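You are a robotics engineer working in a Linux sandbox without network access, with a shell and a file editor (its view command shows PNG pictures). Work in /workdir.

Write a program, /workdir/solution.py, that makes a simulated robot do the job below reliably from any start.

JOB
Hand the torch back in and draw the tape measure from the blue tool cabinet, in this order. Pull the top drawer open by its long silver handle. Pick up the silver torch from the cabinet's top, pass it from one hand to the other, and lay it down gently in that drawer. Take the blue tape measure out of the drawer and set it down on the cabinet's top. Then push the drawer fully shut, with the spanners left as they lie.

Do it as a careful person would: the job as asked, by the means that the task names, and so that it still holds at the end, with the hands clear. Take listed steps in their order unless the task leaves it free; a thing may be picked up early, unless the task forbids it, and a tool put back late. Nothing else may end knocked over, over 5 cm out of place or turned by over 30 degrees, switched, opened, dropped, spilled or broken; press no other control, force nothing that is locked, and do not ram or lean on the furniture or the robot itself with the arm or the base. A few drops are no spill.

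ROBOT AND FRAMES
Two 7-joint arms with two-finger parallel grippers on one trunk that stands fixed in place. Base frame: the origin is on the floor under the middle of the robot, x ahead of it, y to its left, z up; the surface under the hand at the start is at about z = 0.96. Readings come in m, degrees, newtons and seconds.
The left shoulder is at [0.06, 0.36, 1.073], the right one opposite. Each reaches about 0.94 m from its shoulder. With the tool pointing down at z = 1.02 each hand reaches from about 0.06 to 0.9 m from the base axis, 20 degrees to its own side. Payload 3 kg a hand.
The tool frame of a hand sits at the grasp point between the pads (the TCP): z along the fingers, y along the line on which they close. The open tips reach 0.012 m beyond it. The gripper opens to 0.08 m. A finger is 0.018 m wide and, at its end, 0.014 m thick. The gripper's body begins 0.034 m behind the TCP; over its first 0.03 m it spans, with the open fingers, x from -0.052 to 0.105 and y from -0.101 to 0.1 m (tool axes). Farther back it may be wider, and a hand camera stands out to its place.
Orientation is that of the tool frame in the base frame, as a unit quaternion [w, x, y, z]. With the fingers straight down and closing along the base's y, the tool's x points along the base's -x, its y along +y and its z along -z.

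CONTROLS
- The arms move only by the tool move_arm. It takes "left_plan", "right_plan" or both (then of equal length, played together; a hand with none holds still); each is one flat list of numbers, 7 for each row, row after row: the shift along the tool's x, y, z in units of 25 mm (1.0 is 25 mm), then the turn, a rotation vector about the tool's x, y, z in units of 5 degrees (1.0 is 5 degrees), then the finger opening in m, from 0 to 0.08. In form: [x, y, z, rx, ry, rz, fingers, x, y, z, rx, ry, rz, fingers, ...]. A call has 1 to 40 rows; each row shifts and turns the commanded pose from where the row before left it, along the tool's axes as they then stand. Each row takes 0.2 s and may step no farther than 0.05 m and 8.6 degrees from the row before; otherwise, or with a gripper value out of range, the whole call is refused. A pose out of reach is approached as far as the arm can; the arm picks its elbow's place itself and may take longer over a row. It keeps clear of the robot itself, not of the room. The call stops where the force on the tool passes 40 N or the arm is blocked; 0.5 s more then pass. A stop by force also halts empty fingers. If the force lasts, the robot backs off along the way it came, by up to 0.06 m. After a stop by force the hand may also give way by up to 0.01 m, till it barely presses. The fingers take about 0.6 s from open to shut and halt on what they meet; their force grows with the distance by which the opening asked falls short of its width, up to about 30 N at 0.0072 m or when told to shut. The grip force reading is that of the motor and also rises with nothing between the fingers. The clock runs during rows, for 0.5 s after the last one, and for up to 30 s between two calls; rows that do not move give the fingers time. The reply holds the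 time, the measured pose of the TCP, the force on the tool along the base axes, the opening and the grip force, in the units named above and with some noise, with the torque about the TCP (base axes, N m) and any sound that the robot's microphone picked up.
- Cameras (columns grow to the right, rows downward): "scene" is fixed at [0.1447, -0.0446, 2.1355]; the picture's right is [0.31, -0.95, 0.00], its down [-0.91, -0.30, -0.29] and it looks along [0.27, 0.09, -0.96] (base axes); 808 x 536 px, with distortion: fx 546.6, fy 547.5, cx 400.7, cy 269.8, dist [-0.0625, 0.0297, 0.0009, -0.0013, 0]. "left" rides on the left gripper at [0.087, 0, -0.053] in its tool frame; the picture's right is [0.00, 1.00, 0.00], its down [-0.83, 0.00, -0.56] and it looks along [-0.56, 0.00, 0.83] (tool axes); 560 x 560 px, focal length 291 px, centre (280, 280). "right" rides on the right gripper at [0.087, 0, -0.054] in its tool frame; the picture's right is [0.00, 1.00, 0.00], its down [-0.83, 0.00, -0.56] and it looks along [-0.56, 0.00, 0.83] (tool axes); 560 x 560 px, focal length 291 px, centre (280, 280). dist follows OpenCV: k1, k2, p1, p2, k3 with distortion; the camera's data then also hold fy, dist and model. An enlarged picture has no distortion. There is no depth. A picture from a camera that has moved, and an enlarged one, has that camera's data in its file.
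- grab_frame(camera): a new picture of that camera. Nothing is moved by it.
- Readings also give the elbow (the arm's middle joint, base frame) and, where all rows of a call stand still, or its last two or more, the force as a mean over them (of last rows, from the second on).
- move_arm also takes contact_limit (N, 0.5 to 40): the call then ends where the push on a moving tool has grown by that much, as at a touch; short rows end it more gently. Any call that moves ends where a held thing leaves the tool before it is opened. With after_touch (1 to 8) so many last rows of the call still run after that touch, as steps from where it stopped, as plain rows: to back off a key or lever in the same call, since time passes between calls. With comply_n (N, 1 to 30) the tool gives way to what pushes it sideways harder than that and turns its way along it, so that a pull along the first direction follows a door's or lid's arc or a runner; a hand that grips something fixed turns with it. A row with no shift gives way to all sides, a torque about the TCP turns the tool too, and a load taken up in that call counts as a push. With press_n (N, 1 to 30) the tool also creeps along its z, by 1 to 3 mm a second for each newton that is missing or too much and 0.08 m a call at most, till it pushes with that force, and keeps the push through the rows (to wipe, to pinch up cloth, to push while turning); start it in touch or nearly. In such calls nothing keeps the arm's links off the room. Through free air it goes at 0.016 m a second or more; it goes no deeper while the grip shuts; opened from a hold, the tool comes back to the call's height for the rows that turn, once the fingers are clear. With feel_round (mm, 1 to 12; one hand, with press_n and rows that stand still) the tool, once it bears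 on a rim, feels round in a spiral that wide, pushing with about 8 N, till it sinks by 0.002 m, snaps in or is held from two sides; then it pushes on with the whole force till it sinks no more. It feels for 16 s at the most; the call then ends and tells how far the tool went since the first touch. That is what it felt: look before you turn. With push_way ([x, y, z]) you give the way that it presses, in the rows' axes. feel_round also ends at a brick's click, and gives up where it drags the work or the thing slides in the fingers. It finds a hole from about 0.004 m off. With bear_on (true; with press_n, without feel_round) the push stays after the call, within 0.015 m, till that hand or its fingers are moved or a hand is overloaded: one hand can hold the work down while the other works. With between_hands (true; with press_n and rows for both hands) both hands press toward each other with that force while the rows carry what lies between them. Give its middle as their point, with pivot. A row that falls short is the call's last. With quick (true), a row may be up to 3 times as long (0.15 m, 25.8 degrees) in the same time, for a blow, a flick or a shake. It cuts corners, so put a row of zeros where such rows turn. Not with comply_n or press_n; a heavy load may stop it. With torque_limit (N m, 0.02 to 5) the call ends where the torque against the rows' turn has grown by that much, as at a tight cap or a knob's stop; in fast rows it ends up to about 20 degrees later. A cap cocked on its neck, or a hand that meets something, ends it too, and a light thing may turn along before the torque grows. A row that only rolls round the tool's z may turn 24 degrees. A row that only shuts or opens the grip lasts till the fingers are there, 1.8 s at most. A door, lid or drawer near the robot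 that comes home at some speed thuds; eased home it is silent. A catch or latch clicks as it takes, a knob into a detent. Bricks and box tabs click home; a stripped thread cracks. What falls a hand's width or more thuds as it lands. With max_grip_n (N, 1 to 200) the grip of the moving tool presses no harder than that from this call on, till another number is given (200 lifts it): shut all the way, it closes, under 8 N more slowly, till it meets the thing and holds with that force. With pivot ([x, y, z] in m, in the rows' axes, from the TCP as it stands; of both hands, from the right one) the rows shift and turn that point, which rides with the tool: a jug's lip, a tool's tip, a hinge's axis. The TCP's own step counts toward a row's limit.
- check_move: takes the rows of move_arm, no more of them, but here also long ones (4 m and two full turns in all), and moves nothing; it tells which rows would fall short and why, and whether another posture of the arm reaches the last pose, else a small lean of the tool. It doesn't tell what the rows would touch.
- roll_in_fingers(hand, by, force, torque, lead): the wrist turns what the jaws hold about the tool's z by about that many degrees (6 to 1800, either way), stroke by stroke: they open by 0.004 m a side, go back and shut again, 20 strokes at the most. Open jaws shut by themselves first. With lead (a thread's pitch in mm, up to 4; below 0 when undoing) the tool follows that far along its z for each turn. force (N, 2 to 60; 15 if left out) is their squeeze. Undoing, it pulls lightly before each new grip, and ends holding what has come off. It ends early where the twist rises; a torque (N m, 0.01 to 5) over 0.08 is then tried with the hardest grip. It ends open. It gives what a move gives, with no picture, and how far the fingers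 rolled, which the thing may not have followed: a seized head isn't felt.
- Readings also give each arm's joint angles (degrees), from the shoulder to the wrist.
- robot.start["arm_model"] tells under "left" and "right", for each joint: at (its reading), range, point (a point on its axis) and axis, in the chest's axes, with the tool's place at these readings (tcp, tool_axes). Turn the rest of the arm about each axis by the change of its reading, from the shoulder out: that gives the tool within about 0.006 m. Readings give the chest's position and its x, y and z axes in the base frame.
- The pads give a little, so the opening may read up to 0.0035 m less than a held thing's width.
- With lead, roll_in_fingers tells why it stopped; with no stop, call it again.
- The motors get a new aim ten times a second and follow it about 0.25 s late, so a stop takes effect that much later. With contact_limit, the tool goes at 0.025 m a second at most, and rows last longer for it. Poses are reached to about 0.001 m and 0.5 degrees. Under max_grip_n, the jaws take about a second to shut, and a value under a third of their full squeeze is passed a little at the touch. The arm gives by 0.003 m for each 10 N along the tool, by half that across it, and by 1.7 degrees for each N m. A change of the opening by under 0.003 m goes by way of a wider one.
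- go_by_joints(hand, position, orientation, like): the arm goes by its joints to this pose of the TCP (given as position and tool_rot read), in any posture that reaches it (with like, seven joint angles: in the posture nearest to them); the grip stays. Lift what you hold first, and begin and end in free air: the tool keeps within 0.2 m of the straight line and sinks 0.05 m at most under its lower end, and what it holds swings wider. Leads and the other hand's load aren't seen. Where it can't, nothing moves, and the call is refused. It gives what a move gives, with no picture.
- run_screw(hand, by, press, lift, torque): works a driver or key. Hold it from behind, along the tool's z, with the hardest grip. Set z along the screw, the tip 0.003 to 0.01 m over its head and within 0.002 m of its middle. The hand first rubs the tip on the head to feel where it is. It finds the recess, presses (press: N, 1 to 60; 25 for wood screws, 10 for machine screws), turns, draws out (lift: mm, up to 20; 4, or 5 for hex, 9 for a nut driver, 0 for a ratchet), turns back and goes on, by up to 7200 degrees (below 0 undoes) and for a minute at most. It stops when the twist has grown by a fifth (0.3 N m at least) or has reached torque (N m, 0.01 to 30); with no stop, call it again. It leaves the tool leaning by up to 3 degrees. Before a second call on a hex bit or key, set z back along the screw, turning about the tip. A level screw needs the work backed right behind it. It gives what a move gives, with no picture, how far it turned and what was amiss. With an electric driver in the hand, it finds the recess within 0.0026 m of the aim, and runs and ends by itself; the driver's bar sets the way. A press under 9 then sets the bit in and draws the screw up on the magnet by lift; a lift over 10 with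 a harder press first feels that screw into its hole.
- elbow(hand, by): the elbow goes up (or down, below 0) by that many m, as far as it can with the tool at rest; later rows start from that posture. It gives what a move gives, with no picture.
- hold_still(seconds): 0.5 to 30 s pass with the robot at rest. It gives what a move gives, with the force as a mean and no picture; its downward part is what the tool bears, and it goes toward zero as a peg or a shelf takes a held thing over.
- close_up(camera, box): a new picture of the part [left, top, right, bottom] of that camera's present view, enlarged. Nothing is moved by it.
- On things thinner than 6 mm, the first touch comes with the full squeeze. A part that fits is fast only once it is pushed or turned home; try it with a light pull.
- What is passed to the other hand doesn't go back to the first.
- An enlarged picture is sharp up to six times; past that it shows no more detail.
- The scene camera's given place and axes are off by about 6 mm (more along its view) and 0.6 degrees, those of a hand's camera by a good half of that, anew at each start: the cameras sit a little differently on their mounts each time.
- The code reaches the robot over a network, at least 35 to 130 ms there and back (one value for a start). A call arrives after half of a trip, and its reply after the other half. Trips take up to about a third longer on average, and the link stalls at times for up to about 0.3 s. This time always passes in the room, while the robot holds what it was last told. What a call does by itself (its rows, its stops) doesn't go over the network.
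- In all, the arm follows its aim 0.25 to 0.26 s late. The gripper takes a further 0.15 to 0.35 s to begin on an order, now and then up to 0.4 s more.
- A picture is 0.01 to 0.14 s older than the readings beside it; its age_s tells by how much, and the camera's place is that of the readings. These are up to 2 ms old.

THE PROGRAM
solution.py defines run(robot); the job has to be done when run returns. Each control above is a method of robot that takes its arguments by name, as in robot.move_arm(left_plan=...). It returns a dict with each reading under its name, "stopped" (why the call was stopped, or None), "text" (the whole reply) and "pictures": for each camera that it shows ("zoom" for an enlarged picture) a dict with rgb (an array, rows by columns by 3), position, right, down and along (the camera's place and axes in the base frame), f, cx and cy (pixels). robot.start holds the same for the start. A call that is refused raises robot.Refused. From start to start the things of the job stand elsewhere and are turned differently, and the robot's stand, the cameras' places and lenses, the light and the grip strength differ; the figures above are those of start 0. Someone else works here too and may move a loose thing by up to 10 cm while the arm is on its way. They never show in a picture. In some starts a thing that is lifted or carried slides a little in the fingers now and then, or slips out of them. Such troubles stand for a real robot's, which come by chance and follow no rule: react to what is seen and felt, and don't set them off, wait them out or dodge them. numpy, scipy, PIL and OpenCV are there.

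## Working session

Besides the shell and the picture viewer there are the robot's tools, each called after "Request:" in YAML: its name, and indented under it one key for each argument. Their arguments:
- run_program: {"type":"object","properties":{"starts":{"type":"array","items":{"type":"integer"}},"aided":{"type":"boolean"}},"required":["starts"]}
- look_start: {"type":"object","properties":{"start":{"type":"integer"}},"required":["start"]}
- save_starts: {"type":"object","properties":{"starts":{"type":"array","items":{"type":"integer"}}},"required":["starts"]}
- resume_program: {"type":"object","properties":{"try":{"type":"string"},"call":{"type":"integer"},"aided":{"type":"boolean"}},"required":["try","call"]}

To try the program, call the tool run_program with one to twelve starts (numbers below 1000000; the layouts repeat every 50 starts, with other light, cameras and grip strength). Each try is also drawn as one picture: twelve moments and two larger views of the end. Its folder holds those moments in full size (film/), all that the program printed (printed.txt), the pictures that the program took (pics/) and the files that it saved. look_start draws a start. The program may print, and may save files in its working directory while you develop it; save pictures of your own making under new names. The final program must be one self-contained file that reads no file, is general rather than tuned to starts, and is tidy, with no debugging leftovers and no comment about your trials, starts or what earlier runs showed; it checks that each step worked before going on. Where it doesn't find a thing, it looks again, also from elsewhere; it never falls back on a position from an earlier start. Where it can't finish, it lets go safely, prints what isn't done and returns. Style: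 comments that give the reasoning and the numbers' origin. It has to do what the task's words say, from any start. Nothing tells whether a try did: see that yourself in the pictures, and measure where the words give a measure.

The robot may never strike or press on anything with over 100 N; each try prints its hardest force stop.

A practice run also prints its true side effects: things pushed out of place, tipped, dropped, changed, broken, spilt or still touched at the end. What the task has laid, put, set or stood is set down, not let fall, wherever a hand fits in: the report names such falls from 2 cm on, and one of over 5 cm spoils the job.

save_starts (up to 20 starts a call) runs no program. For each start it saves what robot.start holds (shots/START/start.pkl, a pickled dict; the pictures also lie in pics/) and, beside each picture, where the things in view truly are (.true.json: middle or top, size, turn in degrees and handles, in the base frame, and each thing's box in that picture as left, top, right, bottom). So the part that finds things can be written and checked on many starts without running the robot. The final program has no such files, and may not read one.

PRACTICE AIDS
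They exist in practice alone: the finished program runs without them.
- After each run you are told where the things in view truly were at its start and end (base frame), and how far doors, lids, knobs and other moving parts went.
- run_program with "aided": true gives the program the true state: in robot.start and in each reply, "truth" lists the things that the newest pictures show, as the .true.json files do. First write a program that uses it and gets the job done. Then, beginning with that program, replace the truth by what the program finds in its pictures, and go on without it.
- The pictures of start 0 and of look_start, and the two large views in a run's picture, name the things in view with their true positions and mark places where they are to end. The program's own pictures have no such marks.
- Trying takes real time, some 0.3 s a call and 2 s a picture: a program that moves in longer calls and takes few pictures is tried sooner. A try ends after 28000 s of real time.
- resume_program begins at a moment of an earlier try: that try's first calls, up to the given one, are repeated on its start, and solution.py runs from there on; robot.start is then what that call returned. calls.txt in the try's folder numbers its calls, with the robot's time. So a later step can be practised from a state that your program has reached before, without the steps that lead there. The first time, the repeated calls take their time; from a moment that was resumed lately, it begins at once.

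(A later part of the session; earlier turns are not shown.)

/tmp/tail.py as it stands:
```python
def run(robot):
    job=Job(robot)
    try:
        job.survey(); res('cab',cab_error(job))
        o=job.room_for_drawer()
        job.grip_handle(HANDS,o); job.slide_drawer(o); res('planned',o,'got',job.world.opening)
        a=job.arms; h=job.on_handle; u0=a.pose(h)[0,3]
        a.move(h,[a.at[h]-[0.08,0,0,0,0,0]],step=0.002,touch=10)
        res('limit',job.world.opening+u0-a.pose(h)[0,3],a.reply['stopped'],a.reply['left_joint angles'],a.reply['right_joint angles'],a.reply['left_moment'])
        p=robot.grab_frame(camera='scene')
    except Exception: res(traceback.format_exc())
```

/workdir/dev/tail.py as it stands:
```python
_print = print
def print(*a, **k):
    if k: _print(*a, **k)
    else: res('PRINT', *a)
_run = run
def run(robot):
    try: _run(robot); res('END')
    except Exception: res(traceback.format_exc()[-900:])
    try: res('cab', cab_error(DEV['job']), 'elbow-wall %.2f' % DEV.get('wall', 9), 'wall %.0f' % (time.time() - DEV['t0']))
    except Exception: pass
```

```bash
cd /workdir; dev/lg 47446 '#11[0-9] ' 150 | sed -E 's/ q \[[-0-9 ]*\]//; s/ M \[.*//; s/ wall [0-9]+//' | grep -v -E '^#[0-9]+ t[0-9]+ [LR] (n1[02]|n[1-9]|elbow) .*w0.0(79|80).*\] *$' | grep -v 'check\|>> look_again' | sed -n '1,95p'
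```

```text
#110 t198 R n7 [-0.017 -0.232 0.896] [-1. -27. 177.] w0.0801 F [-0.2, -0.8, -1.1] T6 
#111 t200 R n3 [-0.017 -0.232 0.9] [-1. -27. 177.] w0.0680 F [0.2, 0.5, 12.4] 
#112 t202 R n3 [-0.017 -0.232 0.9] [-1. -27. 177.] w0.0680 F [-0.5, 0.6, 12.2] 
>> leave ['right']
#113 t203 R n2 [-0.016 -0.233 0.901] [-1. -27. 177.] w0.0184 F [0.9, -0.9, 0.9] STOP2: the held thing left the tool
 inhand [34.1 3.7 21.2] yaw 36.8 tilt 1
#114 t212 R n30 [-0.157 -0.233 1.058] [-1. -27. 177.] w0.0001 F [0.2, -0.1, -0.1] 
 inhand [89.7 -2.9 224.6] yaw 36.8 tilt 1
>> after_drop []
RES PRINT Looking again: the tape slipped out of the right hand.
>> leave ['right']
#115 t214 R n10 [-0.157 -0.233 1.129] [-1. -27. 177.] w0.0198 F [1.2, -0.5, -0.5] 
>> look_for ['tape', 'right']
 find_tape [0.114 -0.154 0.978 -135.89] q0.06 true [0.031 -0.239 0.886 -55.99 1.] 7.3s
#127 t238 R elbow [-0.167 0.058 1.229] [-2. -1. -2.] w0.0797 F [-0.2, -0.9, -0.8] SHORT 
#129 t240 R elbow [-0.238 0.112 1.2] [-4. -1. -4.] w0.0797 F [0.4, -0.6, 0.8] SHORT 
 find_tape [0.061 -0.204 0.87 -87.613] q0.29 true [0.031 -0.239 0.886 -55.99 1.] 3.6s
#133 t248 R elbow [-0.238 -0.111 1.199] [4. -1. 4.] w0.0797 F [0.7, -0.6, -0.3] SHORT 
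 find_tape [0.029 -0.239 0.885 -60.306] q0.36 true [0.031 -0.239 0.886 -55.99 1.] 5.2s
#137 t257 R elbow [-0.089 -0.149 1.018] [0. -30. 0.] w0.0797 F [0.8, -0.9, -0.2] SHORT 
 find_tape [0.03 -0.239 0.885 -59.664] q0.75 true [0.031 -0.239 0.886 -55.99 1.] 8.7s
 note tape q0.75
>> reach_for ['tape', ('right', 'left')]
#142 t279 R go_by [-0.185 -0.564 1.3] [0. -0. -19.] w0.0797 F [0.3, 0.6, 0.2] 
#144 t282 L n12 [-0.126 0.348 1.221] [-13. -17. -55.] w0.0722 F [-0.1, 0.2, -0.5] 
#145 t286 L n12 [-0.099 0.084 1.138] [-28. -35. -126.] w0.0722 F [-0.1, 0.4, -0.2] 
#146 t288 L n12 [-0.075 -0.158 1.06] [-42. -52. 169.] w0.0722 F [0.7, -0.3, 0.2] 
#147 t290 L elbow [-0.075 -0.157 1.06] [-42. -52. 169.] w0.0722 F [0.0, -0.1, 0.1] SHORT 
#150 t295 L n12 [-0.098 0.084 1.137] [-29. -35. -126.] w0.0722 F [0.6, -0.9, -0.1] 
#151 t298 L n12 [-0.126 0.348 1.221] [-14. -17. -54.] w0.0722 F [-0.9, 0.6, -0.5] 
#152 t301 L n12 [-0.153 0.593 1.3] [0. -0. 10.] w0.0722 F [-0.4, -0.2, -0.5] 
#154 t305 R n12 [-0.147 -0.432 1.215] [-16. -14. 45.] w0.0718 F [-0.5, -0.2, 0.2] 
#155 t308 R n12 [-0.106 -0.286 1.125] [-33. -30. 115.] w0.0718 F [-0.7, -0.1, -1.0] 
#156 t310 R n10 [-0.075 -0.177 1.058] [-46. -42. 168.] w0.0718 F [0.1, 0.7, -1.1] 
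<< grasp right cost 8.59 [0.016 -0.218 0.892 -46.526 -54.764 151.52] open 0.072 w 0.036 firm False
<< now [0.03 -0.239 0.885 -59.664] true [0.031 -0.239 0.886 -55.99 1.]
#159 t315 R n21 [-0.074 -0.177 0.957] [-46. -42. 168.] w0.0718 F [-0.4, 0.7, 0.4] T6 
<< now [0.03 -0.239 0.885 -59.664] true [0.031 -0.239 0.886 -55.99 1.]
#161 t319 R n14 [-0.023 -0.18 0.911] [-47. -42. 168.] w0.0718 F [0.1, -0.6, 0.1] T6 
<< now [0.03 -0.239 0.885 -59.664] true [0.031 -0.239 0.886 -55.99 1.]
#163 t323 R n15 [0.015 -0.217 0.892] [-46. -55. 152.] w0.0718 F [-0.2, -0.7, -0.4] T6 STOP15: touch
#164 t325 R n3 [0.013 -0.217 0.893] [-47. -55. 152.] w0.0339 F [-4.7, -1.1, 1.1] 
#165 t326 R n3 [0.013 -0.217 0.893] [-47. -55. 152.] w0.0339 F [-4.8, -1.9, 0.9] 
#166 t328 R n17 [0.013 -0.216 0.893] [-47. -54. 152.] w0.0331 F [-3.9, 1.4, 0.5] T8 STOP3: touch
 inhand [4.1 3. 4.2] yaw -6.3 tilt 14
#167 t330 R n3 [0.013 -0.216 0.893] [-47. -54. 152.] w0.0540 F [0.4, -0.8, 0.3] 
>> leave ['right']
#168 t335 R n22 [-0.05 -0.194 1.061] [-45. -47. 160.] w0.0540 F [0.9, 1.8, 0.1] 
<< now [0.032 -0.232 0.885 -37.272] true [0.03 -0.24 0.886 -44.99 1.]
>> reach_for ['tape', ('right', 'left')]
#175 t350 L n12 [-0.118 0.335 1.221] [-13. -17. -53.] w0.0722 F [-0.7, -0.2, 0.1] 
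#176 t353 L n12 [-0.081 0.057 1.137] [-27. -36. -122.] w0.0722 F [0.2, 0.2, -0.1] 
#177 t356 L n12 [-0.048 -0.2 1.057] [-40. -53. 174.] w0.0722 F [0.0, -0.1, 0.1] 
#178 t358 L elbow [-0.047 -0.199 1.058] [-40. -53. 174.] w0.0722 F [0.3, 0.1, 0.5] SHORT 
<< grasp left cost 3.87 [0.014 -0.219 0.89 -33.822 -57.363 158.815] open 0.072 w 0.036 firm True
<< now [0.032 -0.232 0.885 -37.272] true [0.03 -0.24 0.886 -44.99 1.]
#181 t364 L n23 [-0.048 -0.2 0.946] [-40. -53. 174.] w0.0722 F [-0.4, -0.1, -0.7] T6 
<< now [0.032 -0.232 0.885 -37.272] true [0.03 -0.24 0.886 -44.99 1.]
#183 t366 L n11 [-0.025 -0.202 0.931] [-40. -53. 175.] w0.0722 F [-0.5, -0.4, 0.4] T6 STOP8: the arm was blocked (fore
#184 t370 L n15 [-0.043 -0.203 1.057] [-40. -53. 174.] w0.0722 F [-1.0, 0.1, 0.5] 
>> look_for ['tape', 'right']
#186 t373 L n12 [-0.077 0.052 1.137] [-27. -35. -122.] w0.0722 F [0.3, -0.5, 0.0] 
#187 t376 L n12 [-0.116 0.333 1.221] [-13. -17. -53.] w0.0722 F [-0.4, 0.2, -0.1] 
#188 t378 L n12 [-0.149 0.591 1.302] [-0. 0. 11.] w0.0722 F [-0.2, 0.9, -0.3] 
 find_tape [0.116 -0.155 0.978 -74.794] q-0.03 true [0.036 -0.24 0.886 -44.99 1.] 5.5s
 find_tape [0.061 -0.206 0.87 -71.943] q0.24 true [0.036 -0.24 0.886 -44.99 1.] 3.1s
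 find_tape [0.034 -0.237 0.885 -44.696] q0.23 true [0.036 -0.24 0.886 -44.99 1.] 5.3s
 find_tape [0.036 -0.24 0.885 -46.956] q0.36 true [0.036 -0.24 0.886 -44.99 1.] 8.3s
 find_tape [0.032 -0.236 0.886 133.872] q0.35 true [0.036 -0.24 0.886 -44.99 1.] 10.9s
 find_tape [0.034 -0.237 0.886 134.245] q0.40 true [0.036 -0.24 0.886 -44.99 1.] 12.9s
 note tape q0.40
>> reach_for ['tape', ('right', 'left')]
#213 t454 R n12 [-0.066 -0.083 1.038] [-15. -43. 68.] w0.0721 F [0.7, 0.4, -0.5] 
#214 t457 R n12 [-0.042 -0.17 1.055] [-32. -57. 141.] w0.0721 F [0.1, -1.2, 0.9] 
#215 t459 R elbow [-0.042 -0.17 1.055] [-32. -57. 141.] w0.0721 F [0.5, -0.3, 0.3] 
#216 t461 R n4 [-0.036 -0.192 1.06] [-36. -60. 159.] w0.0721 F [0.1, 0.1, -0.1] 
<< grasp right cost 4.90 [0.019 -0.224 0.892 -36.177 -59.974 159.058] open 0.072 w 0.036 firm True
<< now [0.034 -0.237 0.886 134.245] true [0.036 -0.24 0.886 -44.99 1.]
#219 t467 R n29 [-0.035 -0.191 0.919] [-36. -60. 159.] w0.0721 F [0.2, 0.2, 0.3] T6 
<< now [0.034 -0.237 0.886 134.245] true [0.036 -0.24 0.886 -44.99 1.]
#221 t470 R n8 [-0.003 -0.21 0.905] [-36. -60. 159.] w0.0721 F [0.1, 1.1, 0.4] T6 
<< now [0.034 -0.237 0.886 134.245] true [0.036 -0.24 0.886 -44.99 1.]
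#223 t471 R n6 [0.021 -0.225 0.894] [-36. -60. 159.] w0.0721 F [-0.4, -0.1, 0.3] T6 
#224 t473 R n3 [0.02 -0.225 0.895] [-35. -60. 160.] w0.0320 F [-2.8, 0.1, 0.5] 
#225 t474 R n3 [0.02 -0.225 0.895] [-35. -60. 159.] w0.0320 F [-2.8, -0.7, 4.8] 
>> leave ['right']
#226 t475 R n2 [0.02 -0.225 0.896] [-36. -61. 160.] w0.0320 F [-2.6, -2.2, -7.2] 
 inhand [-0.8 -0.2 2.7] yaw 135.1 tilt 10
#227 t482 R n30 [-0.119 -0.226 1.06] [-36. -60. 159.] w0.0325 F [0.1, -0.2, -2.4] 
 inhand [-18. -2.7 11.8] yaw 141.0 tilt 4
>> set_down ['right']
#229 t486 R n12 [-0.024 0.037 1.076] [-33. -61. 155.] w0.0324 F [0.3, -0.3, -2.9] 
 inhand [-17.9 -2.7 11.8] yaw 168.3 tilt 3
#230 t487 R n5 [0.109 0.036 1.08] [-32. -62. 153.] w0.0327 F [0.2, 0.2, -2.3] 
 inhand [-18.6 -2.6 11.4] yaw -176.1 tilt 5
```

```bash
cd /workdir; dev/lg 47446 '#177 ' 200 | head -9 | grep '^#'; dev/lg 47446 'draw_tape' 160 | grep '<< grasp' | head -1; grep -h -A12 '<< grasp.*w 0.072' runs/0[34]*/log.txt | grep -E '<< grasp|w0.0[67][0-9]* .*\] *$|left the tool' | grep -v 'w0.0[78][0-9][0-9] F \[-\?0\|w0.079\|w0.080' | sed -E 's/ +/ /g; s/ q \[.*//; s/cost [0-9.]+//' | cut -c1-100 | awk '/<< grasp/{g=$0; n=0; next} {if(n++==1) print substr(g,10,60), $(NF-4),$(NF-2),$(NF-1),$NF}' | head -40
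```

```text
#177 t356 L n12 [-0.048 -0.2 1.057] [-40. -53. 174.] w0.0722 F [0.0, -0.1, 0.1] q [-70 -49 109 114 -27 -23 -78] 
#178 t358 L elbow [-0.047 -0.199 1.058] [-40. -53. 174.] w0.0722 F [0.3, 0.1, 0.5] q [-83 -36 138 114 27 -23 -143] SHORT 
#181 t364 L n23 [-0.048 -0.2 0.946] [-40. -53. 174.] w0.0722 F [-0.4, -0.1, -0.7] q [-85 -51 137 113 17 -31 -123] T6 
#183 t366 L n11 [-0.025 -0.202 0.931] [-40. -53. 175.] w0.0722 F [-0.5, -0.4, 0.4] q [-88 -55 138 109 15 -32 -120] T6 STOP8: the arm was blocked (forearm on something outside)
<< grasp right cost 2.42 [-0.016 -0.232 0.897 -1.336 -26.601 177.2] open 0.080 w 0.072 firm True
```

```bash
cd /workdir; wc -l dev/src/*.py solution.py; cat dev/build.sh; ls runs | tail -5
```

```text
   131 dev/src/p1_geometry.py
   353 dev/src/p2_vision.py
   577 dev/src/p3_model.py
   152 dev/src/p4_arms.py
   614 dev/src/p5_job.py
  1952 solution.py
  3779 total
#!/bin/bash
# build.sh [tail.py ...]: solution.py from the parts, with dev hooks if a tail is named
cd /workdir; cat dev/src/p*.py > solution.py
if [ -n "$1" ]; then cat dev/hooks.py "$@" >> solution.py; fi
python3 -m py_compile solution.py && python3 -m pyflakes solution.py 2>/dev/null | head
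046_start48673
046_start60970
046_start80558
046_start82330
046_start95562
```

```bash
cd /workdir; cat dev/src/p5_job.py
```

```text
# ---------------------------------------------------------------- the job

FIND = {"torch": find_torch, "tape": find_tape}
SCORE = {"torch": torch_score, "tape": tape_score}
# Fits of a lower quality than this are taken for chance likenesses.  Each figure lies
# between what the thing itself scores and what the mat, the rim or a spanner does.
SURE = {"torch": 0.5, "tape": 0.28, "oil can": 0.4, "jug": 0.2, "cabinet": 0.3}
# To confirm a thing at the very place where it was seen.  From close by the fingers hide much of the tape measure.
STILL_THERE = {"torch": 0.5, "tape": 0.15}
# How far a thing can slide down between the pads and still be held: its half height and half a pad.
LONGEST_SLIDE = {"torch": 0.024, "tape": 0.048}
# The foot of the post that carries the scene camera, in base axes.
ROBOT_POST = (-0.16, 0, 0)
# From a pinch on the handle: back off it, and up over all that stands on the cabinet.
OFF_HANDLE = np.array([-0.03 * INWARD, -0.03 * INWARD + 0.345 * UP])
# Joint angles for a level hand, with the wrist turned over, and for one that points down.
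# Left to itself the arm may bend the wrist the other way, where it soon meets its stop.
LEVEL_POSTURE = [40, -30, 15, 150, -110, 50, 40]
UPRIGHT_POSTURE = [-30, -30, 0, 110, 0, 95, -10]


class Job:
    def __init__(self, robot):
        self.arms = Arms(robot)
        self.world = None
        # The hands that may work at the drawer.  The right one has the first turn at the handle,
        # where the elbow swings back and outward, because on the left the wall is near.
        self.hands = ("right", "left")
        self.on_handle = None       # the hand that holds the handle
        self.passed_to = None       # the hand that has taken the torch over

    # ------------------------------------------------------------ getting about

    def route(self, hand, way):
        """A clear path to where the way begins, and the way as it goes on from there; None if out of reach."""
        arms = self.arms
        world = self.world.with_hand(arms.pose(OTHER[hand]), arms.load[OTHER[hand]])
        for path in free_routes(world, hand, arms.at[hand], way[0], *arms.outfit(hand)):
            onward = np.array(way) + (path[-1] - way[0])
            if arms.can_follow(hand, [*path[1:], *onward[1:]]):
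                return path, onward
        return None

    def go(self, hand, way):
        """Move to the beginning of the way and return the way; None if that or the way can't be done."""
        arms, route = self.arms, self.route(hand, way)
        if route is None:
            return None
        path, way = route
        stances = dense(path, 0.035, 8)
        for first in range(1, len(stances), 12):
            if not arms.move(hand, stances[first:first + 12]):
                return None
            arms.raise_elbow(hand, self.world.wrist(hand, pose_of(arms.at[hand]))[2][2])
        return way if len(way) == 1 or arms.can_follow(hand, way[1:]) else None

    def parking(self, hand):
        """Stances high up on the hand's own side, out of the other's way and view."""
        shoulders = self.world.shoulders
        ahead = heading(shoulders["left"] - shoulders["right"]) - 90
        bearing = wrapped(heading(-(shoulders["left"] + shoulders["right"])) - ahead)
        for outward, reach in ((35, 0.38), (20, 0.42), (50, 0.42)):
            angle = ahead + np.clip(bearing + MIRROR[hand] * outward, -90, 90)
            spot = placed(flat_pose([*shoulders[hand][:2], angle], 1.3), [(reach, 0, 0)])[0]
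            yield np.r_[spot, 0, 0, angle - 20 * MIRROR[hand]]

    def park(self, hand):
        arms = self.arms
        for stance in self.parking(hand):
            if np.linalg.norm((stance - arms.at[hand])[:3]) < 0.01 or self.go(hand, [stance]) is not None:
                # An upper arm that has passed the vertical leaves two joints half a turn off, near their stops.
                if abs(arms.reply[hand + "_joint angles"][2]) > 90 and not arms.load[hand]:
                    arms.swing(hand, arms.at[hand], UPRIGHT_POSTURE)
                return
        raise Stuck(f"the {hand} hand could not be moved aside")

    def leave(self, hand):
        """Bring the hand up out from among things."""
        arms = self.arms
        if arms.load[hand]:
            arms.move(hand, [arms.at[hand] + 0.005 * UP], step=0.003)
        way = way_out(self.world, hand, arms.at[hand], *arms.outfit(hand))
        if way is None or not arms.move(hand, way[1:], step=0.01):
            raise Stuck(f"the {hand} hand found no clear way out")

    # ------------------------------------------------------------ looking

    def view(self, hand, **enlarged):
        view = self.arms.view(hand, **enlarged)
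        view.screens = self.world.screens()
        return view

    def view_from(self, hand, eyes, target):
        """A list with a picture of the target from the first of these places that the hand can get to."""
        for eye in eyes:
            stance = looking(eye, target, down=[1, 0, 1])
            if (self.world.gaps(hand, pose_of(stance), WIDE).min() > 0.02
                    and self.world.strain(hand, pose_of(stance)) < 2 and self.go(hand, [stance]) is not None):
                return [self.view(hand)]
        return []

    def views_of_top(self, hands, sideways=0.15):
        """One picture from the left by the first hand, and one from the right by the second."""
        views = []
        for hand, v in zip(hands, (sideways, -sideways)):
            eyes = [(u, v + shunt, z) for u, z in ((0, 1.38), (-0.1, 1.36), (-0.2, 1.33)) for shunt in (0, -v, v)]
            views += self.view_from(hand, eyes, (0.2, 0.6 * v, MAT_Z))
        return views

    def views_of_drawer(self, hand):
        """Pictures one by one: two of the open part from above, then low ones under the top."""
        front = -self.world.opening
        for v in (0.12, -0.12):
            eyes = [(front + u, v + shunt, 1.25) for u in (0.03, 0.1, -0.05) for shunt in (0, -0.5 * v)]
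            yield self.view_from(hand, eyes, (front / 2 + 0.02, 0.7 * v, FLOOR_Z))
        for v in (-0.15, 0.15, 0):
            eyes = [(u, v, z) for u, z in ((-0.19, 1.02), (-0.22, 1.06), (-0.16, 1.08))]
            yield self.view_from(hand, eyes, (0.03, v, FLOOR_Z))

    def survey(self):
        """Find the cabinet, take its frame for the working one, and find what stands on it."""
        arms, pictures = self.arms, self.arms.robot.start["pictures"]
        spot = find_cabinet([View(pictures["scene"], np.eye(4))]
                            + [View(pictures[hand], np.eye(4), arms.mount[hand]) for hand in HANDS])
        for yaw in (0, 40):
            if spot is None:
                # Look again from higher up, and then more to the sides.
                for hand in HANDS:
                    arms.move(hand, [np.r_[0.4, 0.25 * MIRROR[hand], 1.4, 0, -10, yaw * MIRROR[hand]]])
                spot = find_cabinet([arms.view(hand) for hand in HANDS])
        if spot is None:
            raise Stuck("the cabinet was not found")
        arms.reframe(spot)
        # Until the top has been seen, the hands keep above anything that could stand on it.
        self.world = World(arms.shoulders())
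        for hand in HANDS:
            arms.move(hand, [arms.at[hand] + max(0, 1.27 - arms.at[hand][2]) * UP])
        for sideways in (0.15, 0.22):
            views = self.views_of_top(HANDS, sideways)
            spot, quality = refine_cabinet(views) if views else (None, 0)
            if quality > SURE["cabinet"]:
                break
        else:
            raise Stuck("the cabinet's rim could not be made out")
        arms.reframe(spot)
        self.world.shoulders = arms.shoulders()
        for view in views:
            view.reframe(spot)
        self.note_top(views)

    def note_top(self, views):
        things = self.world.things
        for name, (pose, quality) in (("oil can", find_oil_can(views)), ("jug", find_jug(views)),
                                      ("torch", find_torch(views, TOP_AREA, MAT_Z))):
            if quality > SURE[name]:
                things[name] = pose

    def look_in_drawer(self, hand):
        """Find the spanners and the tape measure."""
        world, views = self.world, []
        for count, view in enumerate(self.views_of_drawer(hand)):
            views += view
            if count > 0 and view:
                pose, quality = find_tape(views, world.drawer_area(0.015), FLOOR_Z)
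                # Under the top it is worth a low look even if a part of it has been seen.
                if quality > SURE["tape"] and (pose[0, 3] < 0 or count > 2):
                    world.things["tape"] = pose
                    break
        world.spanners = find_spanners(views, world.drawer_area(0.01)) if views else []

    # ------------------------------------------------------------ the drawer

    def room_for_drawer(self, working):
        """How far the drawer can come out before it gets near the foot of an arm, with these arms at work.

        The foot reaches 0.093 from its axis at the front panel's lower edge.  At the handle's height it
        reaches 0.057, but on one side, which a parked arm keeps outward, 0.087.  A few mm are kept clear.
        """
        for opening in np.arange(0.05, TRAVEL - 0.004, 0.001):
            for hand, (u, v, _) in self.world.shoulders.items():
                handle, panel = (HANDLE_U, HANDLE_HALF, 0.093 if hand in working else 0.062), (0, 0.32, 0.095)
                for front, half, radius in (handle, panel):
                    if np.hypot(max(0, front - opening - u), max(0, abs(v) - half)) < radius:
                        return opening - 0.001
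        return opening

    def handle_pinches(self, hand, opening):
        """Stances for pinching the handle from above and below, the best for sliding it to this opening first."""
        world = self.world
        pinches = np.array([[HANDLE_U - world.opening, v, HANDLE_Z, 0, -90, -90 * MIRROR[hand]]
                            for v in np.arange(0.025 - HANDLE_HALF, HANDLE_HALF - 0.024, 0.02)])
        # The wrist, 0.207 behind the TCP, has to pass between the robot's post and the arm's own shoulder.
        # Within 0.23 of the shoulder the elbow comes to its stop.
        back = np.linspace(0, opening - world.opening, 12) + 0.207 + 0.03
        wrists = pinches[:, None, :2] - back[:, None] * [1, 0]
        to_post, to_shoulder = (np.linalg.norm(wrists - point[:2], axis=-1).min(1)
                                for point in (placed(self.arms.from_base, [ROBOT_POST])[0], world.shoulders[hand]))
        cost = np.abs(to_shoulder - 0.31) + 3 * np.maximum(0, 0.12 - to_post)
        return [pinches[k] for k in np.argsort(cost) if to_shoulder[k] > 0.23][:8]

    def grip_handle(self, opening):
        arms, world = self.arms, self.world
        for hand in self.hands:
            for each in HANDS:
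                self.park(each)
            arms.opening[hand] = 0.06
            for pinch in self.handle_pinches(hand, opening):
                way, end = pinch + OFF_HANDLE, pinch + (world.opening - opening) * INWARD
                if not (arms.swing(hand, way[1], LEVEL_POSTURE)
                        and arms.can_follow(hand, [way[0], pinch, end, *end + OFF_HANDLE])):
                    continue
                if arms.move(hand, [way[0] + 0.15 * UP]) and arms.move(hand, way[:1], step=0.015):
                    # Only the handle's front lip has its full thickness.  Pads that miss it try further out and in.
                    for depth in (0, -0.006, 0.006):
                        if (arms.move(hand, [pinch + depth * INWARD], touch=8)
                                and abs(arms.set_fingers(hand, 0) - HANDLE_THICK) < 0.004):
                            self.on_handle = hand
                            return
                        arms.set_fingers(hand, 0.06)
                arms.move(hand, way, step=0.015)
            arms.swing(hand, next(self.parking(hand)), UPRIGHT_POSTURE)
        raise Stuck("the drawer's handle could not be gripped")

    def slide_drawer(self, opening):
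        """Move the drawer, by the hand on its handle, to this opening or till it meets something."""
        arms, world, hand = self.arms, self.world, self.on_handle
        start, was = arms.at[hand], world.opening
        shut = arms.pose(hand)[0, 3] + was
        # Slowly through the catch in the first and last 0.02 m, and where it comes near the robot.
        # The force limits lie well over the runners' 3 N and the catch's 10 N.
        if opening > was:
            legs = (max(was, 0.02), 0.004, None), (max(was, opening - 0.03), 0.008, None), (opening, 0.003, 10)
        else:
            legs = (min(was, 0.025), 0.008, None), (opening, 0.002, 20)
        for out, step, touch in legs:
            goal = start + (was - out) * INWARD
            if touch:
                arms.move(hand, [goal], step, touch)
            elif not arms.move_folded(hand, goal, step):
                # An arm that has jammed needs some of its way back before it can come off the handle.
                arms.move(hand, [arms.at[hand] + np.clip(start[0] - arms.at[hand][0], -0.08, 0.08) * INWARD], 0.008)
                break
        world.slide_drawer(shut - arms.pose(hand)[0, 3])
        # The hand's travel is the drawer's only if the handle is still between the pads.
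        if arms.width(hand) < HANDLE_THICK / 2:
            raise Stuck("the drawer's handle slipped out of the fingers")

    def release_handle(self):
        arms, hand = self.arms, self.on_handle
        if hand:
            arms.set_fingers(hand, 0.06)
            self.on_handle, way = None, arms.at[hand] + OFF_HANDLE
            if not all(arms.move_folded(hand, goal, step)
                       for goal, step in ((way[0], 0.01), (way[0] + 0.1 * UP, 0.015), (way[1], 0.035))):
                self.leave(hand)
            arms.opening[hand] = WIDE
            self.swing_back(hand)

    def swing_back(self, hand):
        """From high over the handle to the parking place, with the hand pointing down again."""
        arms = self.arms
        # Between the post and the other arm there may be no room for that; the hand then comes forward first.
        for u in np.linspace(arms.at[hand][0], HANDLE_U + OFF_HANDLE[1, 0], 3):
            arms.move(hand, [np.r_[u, arms.at[hand][1], HANDLE_Z + OFF_HANDLE[1, 2], arms.at[hand][3:]]])
            if any(arms.swing(hand, stance, UPRIGHT_POSTURE) for stance in self.parking(hand)):
                return
        self.park(hand)

    def move_drawer(self, opening, tolerance, beyond=0.0):
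        for _ in range(3):
            self.grip_handle(opening - beyond)
            self.slide_drawer(opening - beyond)
            self.release_handle()
            if abs(self.world.opening - opening) < tolerance:
                return
        raise Stuck(f"the drawer stopped {self.world.opening:.3f} m out")

    def open_drawer(self):
        self.move_drawer(self.room_for_drawer(HANDS), 0.02)
< truncated lines 280-311 >
...f view:
                    yield FIND[name](views, world.drawer_area(0.015), FLOOR_Z)

        for sideways in (0.15, 0.24):
            best = None, -np.inf
            for sighting in sightings(sideways):
                best = max(best, sighting, key=lambda fit: fit[1])
                # A doubtful fit is only taken once everywhere else has been looked at.
                if best[1] > SURE[name] + 0.2:
                    break
            if self.note(name, *best):
                return
        raise Stuck(f"the {name} was not found")

    def note(self, name, pose, quality):
        if quality > SURE[name]:
            self.world.things[name] = pose
        return quality > SURE[name]

    def look_again(self, hand, name):
        """Bring a thing's place up to date from where the hand is; it is forgotten if it has gone.

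        A picture in which most of its place is hidden changes nothing.
        """
        world = self.world
        pose = world.things[name]
        views = [self.view(hand, near=pose[:3, 3], size=0.12 if name == "torch" else 0.07)]
        if np.isfinite(views[0].read("light", placed(pose, CARRIED_BALLS[name][:, :3]))).mean() < 0.6:
            return

        def nearby(rows):
            middle = pose[:3, 3]
            return shift(rows[..., 0], rows[..., 1]) @ shift(*middle) @ turn(z=rows[..., 2]) @ shift(*-middle) @ pose

        def cost(rows):
            # Seen end on, it fits about as well further along the line of sight.  It is then left where it was.
            off = np.hypot(rows[:, 0], rows[:, 1]) / 0.006
            return STILL_THERE[name] / 4 * off ** 2 - SCORE[name](views, nearby(rows))

        row, _ = search(cost, [0, 0, 0], [0.003, 0.003, 3], count=48)
        if SCORE[name](views, nearby(row[None]))[0] > STILL_THERE[name] and np.all(np.abs(row) < (0.006, 0.006, 8)):
            world.things[name] = nearby(row)
            return
        # Someone may have moved it by up to 0.1.
        del world.things[name]
        level = level_of(pose)
        whole = TOP_AREA if level == MAT_Z else world.drawer_area(0.015)
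        area = np.clip(pose[:2, 3:] + [-0.12, 0.12], *np.reshape(whole, (2, 2)).T[..., None]).ravel()
        self.note(name, *FIND[name]([self.view(hand), *views], area, level))

    def reach_for(self, name, hands):
        """Take one of the hands to the beginning of its way to the best grasp.  Returns both, or None."""
        world, arms = self.world, self.arms
        choice = [grasp for hand in hands for grasp in grasps(world, hand, name)]
        for grasp in sorted(choice, key=lambda grasp: grasp.cost):
            way = way_out(world, grasp.hand, grasp.stance, grasp.opening)
            if way is not None:
                self.park(OTHER[grasp.hand])
                arms.opening[grasp.hand] = grasp.opening
                way = self.go(grasp.hand, way[::-1])
                if way is not None:
                    return grasp, way
        return None

    def close_in(self, grasp, way):
        """Go down the way, watching the thing, and shut the fingers on it.  Backs out if that fails.

        The open jaws leave at least 0.008 to each side, so a shift up to that is followed; after a
        larger one the grasp is planned anew.  The width that they come to tells whether they hold it.
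        """
        world, arms, hand, name = self.world, self.arms, grasp.hand, grasp.load.name
        planned, done, correction = world.things[name], [], np.zeros(6)
        for stance in way[1:]:
            if not done or np.linalg.norm(arms.at[hand][:3] - done[-1][:3]) > 0.015:
                self.look_again(hand, name)
            if name not in world.things:
                break
            correction[:2] = (world.things[name] - planned)[:2, 3]
            turned = np.linalg.norm(turn_of(np.linalg.inv(planned) @ world.things[name]))
            if np.linalg.norm(correction) > 0.008 or turned > 8:
                break
            done.append(arms.at[hand])
            # A touch in the last few millimetres needn't spoil the grasp.
            if (not arms.move(hand, [stance + correction], step=0.005, touch=6)
                    and np.linalg.norm((arms.at[hand] - way[-1] - correction)[:3]) > 0.005):
                del world.things[name]
                break
        else:
            del world.things[name]
            # At first only a little past its width: jaws that miss an edge would drive the thing away.
            excess = arms.set_fingers(hand, grasp.load.width - 0.011) - grasp.load.width
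            if excess > -0.008 and (excess < 0.008 or not grasp.firm):
                arms.load[hand] = grasp.load._replace(width=arms.set_fingers(hand, 0))
                return True
            arms.set_fingers(hand, grasp.opening)
        arms.move(hand, done[::-1], step=0.01)
        return False

    def pick_up(self, name, hands):
        """Returns the hand that has lifted the thing."""
        arms = self.arms
        for _ in range(8):
            if name not in self.world.things:
                self.look_for(name, hands[0])
            # The search for grasps is a random one, so it is worth repeating even if it finds none.
            approach = self.reach_for(name, hands)
            if approach is None or not self.close_in(*approach):
                continue
            grasp = approach[0]
            hand, load = grasp.hand, arms.load[grasp.hand]
            # What could only be caught by its edge is first drawn into the open, for a better grip.
            path = None if grasp.firm or grasp.stance[2] > RAIL_Z else shunt(self.world, hand, arms.at[hand], load)
            if path is None:
                self.leave(hand)
                return hand
            arms.move(hand, path[1:], step=0.004, touch=8)
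            self.release(hand, flat_pose(spot_under(load, arms.pose(hand)), FLOOR_Z) @ load.rest)
        raise OutOfReach(f"no hand could get hold of the {name} where it lies")

    def measure_torch(self, giver):
        """Update how the torch sits in the giver's fingers, from the other hand's side view of it.

        True if it has slid so far that the meeting has to be planned anew.
        """
        load, tool = self.arms.load[giver], self.arms.pose(giver)
        views = [self.view(OTHER[giver])]

        def grips(rows):
            # Between flat pads it can shift two ways and turn about the line on which they close.
            return PAD @ shift(rows[..., 0], 0, rows[..., 1]) @ turn(y=rows[..., 2]) @ np.linalg.inv(PAD) @ load.grip

        def score(rows):
            # Of two fits that are nearly as good, the one with less sliding is the likelier.
            slid = np.linalg.norm(rows / (0.01, 0.005, 10), axis=1)
            return torch_score(views, tool @ grips(rows), 0.002) - 0.03 * slid

        grid = lattice(np.arange(-0.03, 0.031, 0.003), np.arange(-0.009, 0.013, 0.003), np.arange(-40, 41, 4))
        row, quality = best_fits(score, grid, [0.002, 0.002, 2], tries=3)[0]
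        if quality > 0.3:
            self.arms.load[giver] = load._replace(grip=grips(row))
        return quality > 0.3 and bool(np.any(np.abs(row) > (0.01, 0.008, 10)))

    def release(self, hand, pose):
        """Let go of the load, which rests at this pose; come up, and see where it lies."""
        arms, load = self.arms, self.arms.load[hand]
        arms.load[hand] = None
        arms.set_fingers(hand, release_opening(load))
        self.world.things[load.name] = pose
        self.leave(hand)
        arms.opening[hand] = WIDE
        self.look_again(hand, load.name)

    def set_down(self, hand, find_places):
        """Set the load down at the best place that can be reached, and bring the hand up again."""
        world, arms = self.world, self.arms
        for _ in range(5):
            load = arms.load[hand]
            for stance, pose in find_places(load):
                way = way_out(world, hand, stance + 0.006 * UP, load.width, load)
                way = None if way is None else self.go(hand, way[::-1])
                if way is not None:
                    break
            else:
                continue
            # Down till the surface is felt, with little more than the thing's own weight.  What has
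            # sagged in the fingers touches early with one end, and a little more force levels it.
            if arms.move(hand, way[1:], step=0.005, touch=4):
                arms.move(hand, [way[-1] - 0.014 * UP], step=0.0015, touch=3)
            if arms.at[hand][2] > way[-1][2]:
                arms.move(hand, [arms.at[hand] + (way[-1][2] - 0.008 - arms.at[hand][2]) * UP], step=0.0015, touch=5)
            # A touch that is earlier than sliding can explain is with something else.
            off = arms.at[hand] - (way[-1] - 0.006 * UP)
            if off[2] > LONGEST_SLIDE[load.name] or np.hypot(*off[:2]) > 0.012:
                self.leave(hand)
                continue
            self.release(hand, pose)
            return
        raise Stuck(f"the {arms.load[hand].name} could not be set down")

    def set_on_top(self, hand):
        self.set_down(hand, lambda load: top_places(self.world, hand, load, self.arms.pose(hand)))

    # ------------------------------------------------------------ the torch and the tape measure

    def pass_torch(self, giver):
        world, arms, taker = self.world, self.arms, OTHER[giver]
        for _ in range(4):
            self.park(taker)
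            arms.opening[taker] = WIDE
            part = free_part(arms.load[giver])
            for stance, roll, pitch in meetings(world, giver, arms.load[giver], part):
                if self.go(giver, [stance]) is None:
                    continue
                taking = taking_over(arms.pose(giver) @ arms.load[giver].grip, part, roll, pitch)
                way = self.go(taker, stance_of(taking @ shift(z=np.array([-0.09, 0]))))
                if way is not None:
                    break
            else:
                continue
            if self.measure_torch(giver):
                continue
            torch = arms.pose(giver) @ arms.load[giver].grip
            taking = taking_over(torch, part, roll, pitch)
            if (arms.move(taker, [stance_of(taking, way[1][5])], step=0.005, touch=5)
                    and abs(arms.set_fingers(taker, 0) - part[1]) < 0.006):
                arms.load[giver], arms.load[taker] = None, torch_held_by(part, pitch)
                arms.set_fingers(giver, WIDE)
                self.passed_to = taker
                arms.move(giver, [stance_of(pose_of(arms.at[giver]) @ shift(z=-0.09), arms.at[giver][5])], step=0.015)
                self.park(giver)
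                return
            arms.set_fingers(taker, WIDE)
            arms.move(taker, way[:1], step=0.015)
        raise Stuck("the torch could not be passed to the other hand")

    def after_drop(self, why):
        print(f"Looking again: {why}.")
        for hand in HANDS:
            # Jaws that have snapped shut are opened only once they are clear of everything.
            self.arms.opening[hand] = WIDE if self.arms.width(hand) > 0.015 else 0.02
            if self.arms.at[hand][2] < 1.1:
                self.leave(hand)

    def lies_at(self, name, level, hand):
        """Whether the thing lies at this level.  The hand looks for it if its place isn't known."""
        if name not in self.world.things:
            self.look_for(name, hand)
        return level_of(self.world.things[name]) == level

    def hand_in_torch(self):
        world = self.world
        self.look_in_drawer("right")
        # What has been passed can't be passed back, so it is only picked up if it can be got in.
        if not any(torch_places(world, hand, torch_held_by(part)) for hand in HANDS for part in (HEAD, BARREL)):
            raise Stuck(f"the drawer has room to come out only {world.opening:.2f} m, too little to lay the torch in")
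        for _ in range(10):
            try:
                # Once it has been passed, only the hand that took it touches it again.
                hand = self.pick_up("torch", (self.passed_to,) if self.passed_to else HANDS)
                if not self.passed_to:
                    self.pass_torch(hand)
                self.set_down(self.passed_to, lambda load: torch_places(world, self.passed_to, load))
            except Dropped as why:
                self.after_drop(why)
                continue
            except OutOfReach as why:
                if not (self.passed_to and self.lies_at("torch", FLOOR_Z, self.passed_to)):
                    raise
                print(f"The torch is in the drawer, but fell there instead of being laid down: {why}.")
            if self.lies_at("torch", FLOOR_Z, self.passed_to):
                return
        raise Stuck("the torch could not be laid in the drawer")

    def draw_tape(self):
        world = self.world
        if "tape" not in world.things or not any(grasp.firm for hand in HANDS for grasp in grasps(world, hand, "tape")):
            self.open_further()
        for _ in range(10):
            try:
                self.set_on_top(self.pick_up("tape", self.hands))
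            except Dropped as why:
                self.after_drop(why)
                continue
            except OutOfReach as why:
                if self.lies_at("tape", MAT_Z, self.hands[0]):
                    print(f"The tape measure is on the top, but fell there instead of being set down: {why}.")
                elif not self.open_further():
                    raise
            if self.lies_at("tape", MAT_Z, self.hands[0]):
                return
        raise Stuck("the tape measure could not be set down on the top")

    def let_go(self):
        """After a step has failed: put down what is held, and take the hands clear."""
        arms = self.arms
        self.release_handle()
        for hand in HANDS:
            if arms.at[hand][2] < RIM_Z + 0.05:
                self.leave(hand)
        for hand in HANDS:
            if arms.load[hand]:
                self.park(OTHER[hand])
                self.set_on_top(hand)
        for hand in HANDS:
            self.park(hand)


def run(robot):
    job = Job(robot)
    steps = [("find the cabinet", job.survey), ("open the drawer", job.open_drawer),
             ("pass the torch on and lay it in the drawer", job.hand_in_torch),
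             ("set the tape measure on the top", job.draw_tape), ("shut the drawer", job.shut_drawer)]
    for count, (_, step) in enumerate(steps):
        try:
            step()
        except (Stuck, robot.Refused) as why:
            print(f"Stopped: {why}.  Not done: {'; '.join(name for name, _ in steps[count:])}.")
            try:
                # Till the cabinet has been found the hands stay high and empty.
                if count:
                    job.let_go()
            except (Stuck, robot.Refused) as trouble:
                print(f"The hands could not be taken clear: {trouble}.")
            return
```

```bash
cd /workdir; sed -n 276,315p dev/src/p5_job.py; cat dev/src/p4_arms.py
```

```text
        raise Stuck(f"the drawer stopped {self.world.opening:.3f} m out")

    def open_drawer(self):
        self.move_drawer(self.room_for_drawer(HANDS), 0.02)

    def open_further(self):
        """Win a little more room by leaving the rest of the job to one arm.  False if none is to be had."""
        hand = max(self.hands, key=lambda hand: self.room_for_drawer([hand]))
        if len(self.hands) == 1 or self.room_for_drawer([hand]) < self.world.opening + 0.004:
            return False
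        self.hands = (hand,)
        self.move_drawer(self.room_for_drawer([hand]), 0.02)
        return True

    def shut_drawer(self):
        # The opening is known to some 0.003.  Aiming twice that past shut brings the drawer up against
        # its stop, with some 20 N as the arm gives 0.003 for each 10 N; there the hand falls short.
        self.move_drawer(0, 0.005, beyond=0.006)

    # ------------------------------------------------------------ picking up and setting down

    def look_for(self, name, hand):
        """Search the top and the drawer for a thing that isn't where it was thought to be."""
        world = self.world
        world.things.pop(name, None)
        self.park(OTHER[hand])
        self.arms.opening[hand] = WIDE

        def sightings(sideways):
            views = self.views_of_top((hand, hand), sideways)
            if views:
                yield FIND[name](views, TOP_AREA, MAT_Z)
            views = []
            for view in self.views_of_drawer(hand):
                views += view
                if view:
                    yield FIND[name](views, world.drawer_area(0.015), FLOOR_Z)

        for sideways in (0.15, 0.24):
            best = None, -np.inf
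# ---------------------------------------------------------------- the robot

class Stuck(Exception):
    """A step could not be done; the text says why."""


class OutOfReach(Stuck):
    """No hand can get at the thing."""


class Dropped(Stuck):
    """The thing has left the fingers."""


class Arms:
    """The robot's controls in terms of stances in the working frame."""

    def __init__(self, robot):
        self.robot, self.reply = robot, robot.start
        self.from_base = np.eye(4)
        self.opening = dict.fromkeys(HANDS, WIDE)      # as last asked for
        self.load = dict.fromkeys(HANDS)
        # Rows start from the commanded pose, which no reading gives, so it is kept here.
        self.at = {hand: stance_of(self.pose(hand)) for hand in HANDS}
        self.mount = {hand: camera_mount(robot.start["pictures"][hand], self.pose(hand), self.width(hand))
                      for hand in HANDS}

    def reframe(self, spot):
        """Work from now on in the frame that lies at this spot of the present one."""
        step = np.linalg.inv(flat_pose(spot, 0))
        self.from_base = step @ self.from_base
        self.at = {hand: stance_of(step @ pose_of(at), at[5]) for hand, at in self.at.items()}

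    def shoulders(self):
        start = self.robot.start
        chest = shift(*start["chest position"])
        return {hand: placed(self.from_base @ chest, start["arm_model"][hand]["point"])[0] for hand in HANDS}

    def pose(self, hand):
        w, x, y, z = self.reply[hand + "_tool_rot"]
        pose = shift(*self.reply[hand + "_position"])
        pose[:3, :3] = Rotation.from_quat([x, y, z, w]).as_matrix()
        return self.from_base @ pose

    def width(self, hand):
        return self.reply[hand + "_gripper_width"]

    def outfit(self, hand):
        """How far apart the fingers are, and what they hold."""
        load = self.load[hand]
        return load.width if load else self.opening[hand], load

    def plan(self, hand, stances):
        poses = pose_of(stances)
        steps = np.linalg.inv(poses[:-1]) @ poses[1:]
        rows = np.column_stack([steps[:, :3, 3] / 0.025, turn_of(steps) / 5, np.full(len(steps), self.opening[hand])])
        return {hand + "_plan": rows.ravel().tolist()}

    def can_follow(self, hand, path):
        for size in (1, 1.5, 2.5, 4):
            stances = dense([self.at[hand], *path], 0.06 * size, 15 * size)
            if len(stances) <= 41:
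                break
        try:
            return "every row is in reach" in self.robot.check_move(**self.plan(hand, stances))["text"]
        except self.robot.Refused:
            return False

    def move(self, hand, path, step=0.035, touch=None):
        """Follow the path, step metres in each row of 0.2 s.  False if the hand didn't get to its end.

        With touch (N) the hand creeps, and stops where it meets that force.
        """
        stances = dense([self.at[hand], *path], step, min(8, 400 * step))
        limit = {"contact_limit": touch} if touch else {}
        for first in range(0, len(stances) - 1, 40):
            part = stances[first:first + 41]
            self.reply = self.robot.move_arm(**self.plan(hand, part), **limit)
            arrived = not self.reply["stopped"] and "out of reach" not in self.reply["text"]
            self.at[hand] = part[-1] if arrived else self.stance_near(hand, part)
            self.check_loads()
            if not arrived:
                return False
        return True

    def move_folded(self, hand, goal, step):
        """A tightly folded arm may be taken for blocked; it then goes on under a force limit."""
        return self.move(hand, [goal], step) or self.move(hand, [goal], 0.004, touch=20)

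    def swing(self, hand, stance, posture):
        """Go by the joints to this stance, in the posture nearest to the given one."""
        pose = np.linalg.inv(self.from_base) @ pose_of(stance)
        x, y, z, w = Rotation.from_matrix(pose[:3, :3]).as_quat().tolist()
        try:
            self.reply = self.robot.go_by_joints(hand=hand, position=pose[:3, 3].tolist(),
                                                 orientation=[w, x, y, z], like=posture)
        except self.robot.Refused:
            return False
        self.at[hand] = self.stance_near(hand, stance[None]) if self.reply["stopped"] else stance
        return not self.reply["stopped"]

    def raise_elbow(self, hand, height):
        """Left to itself the elbow drifts down and out, towards the walls and the joints' stops."""
        lack = height - self.reply[hand + "_elbow"][2]
        if lack > 0.04:
            self.reply = self.robot.elbow(hand=hand, by=float(lack))
            self.check_loads()

    def stance_near(self, hand, stances):
        """The measured stance, with its yaw counted like that of the nearest of these."""
        pose = self.pose(hand)
        errors = np.linalg.inv(pose) @ pose_of(stances)
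        distance = np.linalg.norm(errors[:, :3, 3], axis=1) + 0.002 * np.linalg.norm(turn_of(errors), axis=1)
        return stance_of(pose, stances[np.argmin(distance), 5])

    def check_loads(self):
        for hand, load in self.load.items():
            # Both things are at least 0.028 thick, so jaws this near shut hold neither.
            if load and self.width(hand) < 0.015:
                self.load[hand] = None
                raise Dropped(f"the {load.name} slipped out of the {hand} hand")

    def set_fingers(self, hand, opening):
        """Open or shut the fingers and return the width that they come to."""
        self.opening[hand] = float(opening)
        self.reply = self.robot.move_arm(**self.plan(hand, [self.at[hand]] * 4))
        if self.reply["stopped"]:
            self.at[hand] = self.stance_near(hand, self.at[hand][None])
        return self.width(hand)

    def view(self, hand, near=None, size=0.12):
        """A picture from the hand; with near, an enlarged one of what lies within size of that point."""
        if near is None:
            picture = self.robot.grab_frame(camera=hand)["pictures"][hand]
        else:
            x, y, depth = (placed(np.linalg.inv(self.pose(hand)), [near])[0] - CAMERA_AT) @ CAMERA_AXES
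            lens = self.robot.start["pictures"][hand]
            side, depth = len(lens["rgb"]), max(depth, 0.03)
            half = min(lens["f"] * size / depth, side / 2)
            middle = np.clip(side / 2 + lens["f"] * np.array([x, y]) / depth, half, side - half)
            box = [int(edge) for edge in (*middle - half, *middle + half)]
            picture = self.robot.close_up(camera=hand, box=box)["pictures"]["zoom"]
        view = View(picture, self.from_base, self.mount[hand])
        for each in HANDS:
            balls = hand_balls(each, self.width(each))
            if each == hand:
                # Of its own hand a camera sees the fingers and the front of the body.
                balls = balls[(balls[:, 0] < 0.02) & (balls[:, 2] > -0.05)]
            view.blank(np.column_stack([placed(self.pose(each), balls[:, :3]), balls[:, 3]]))
        return view
```

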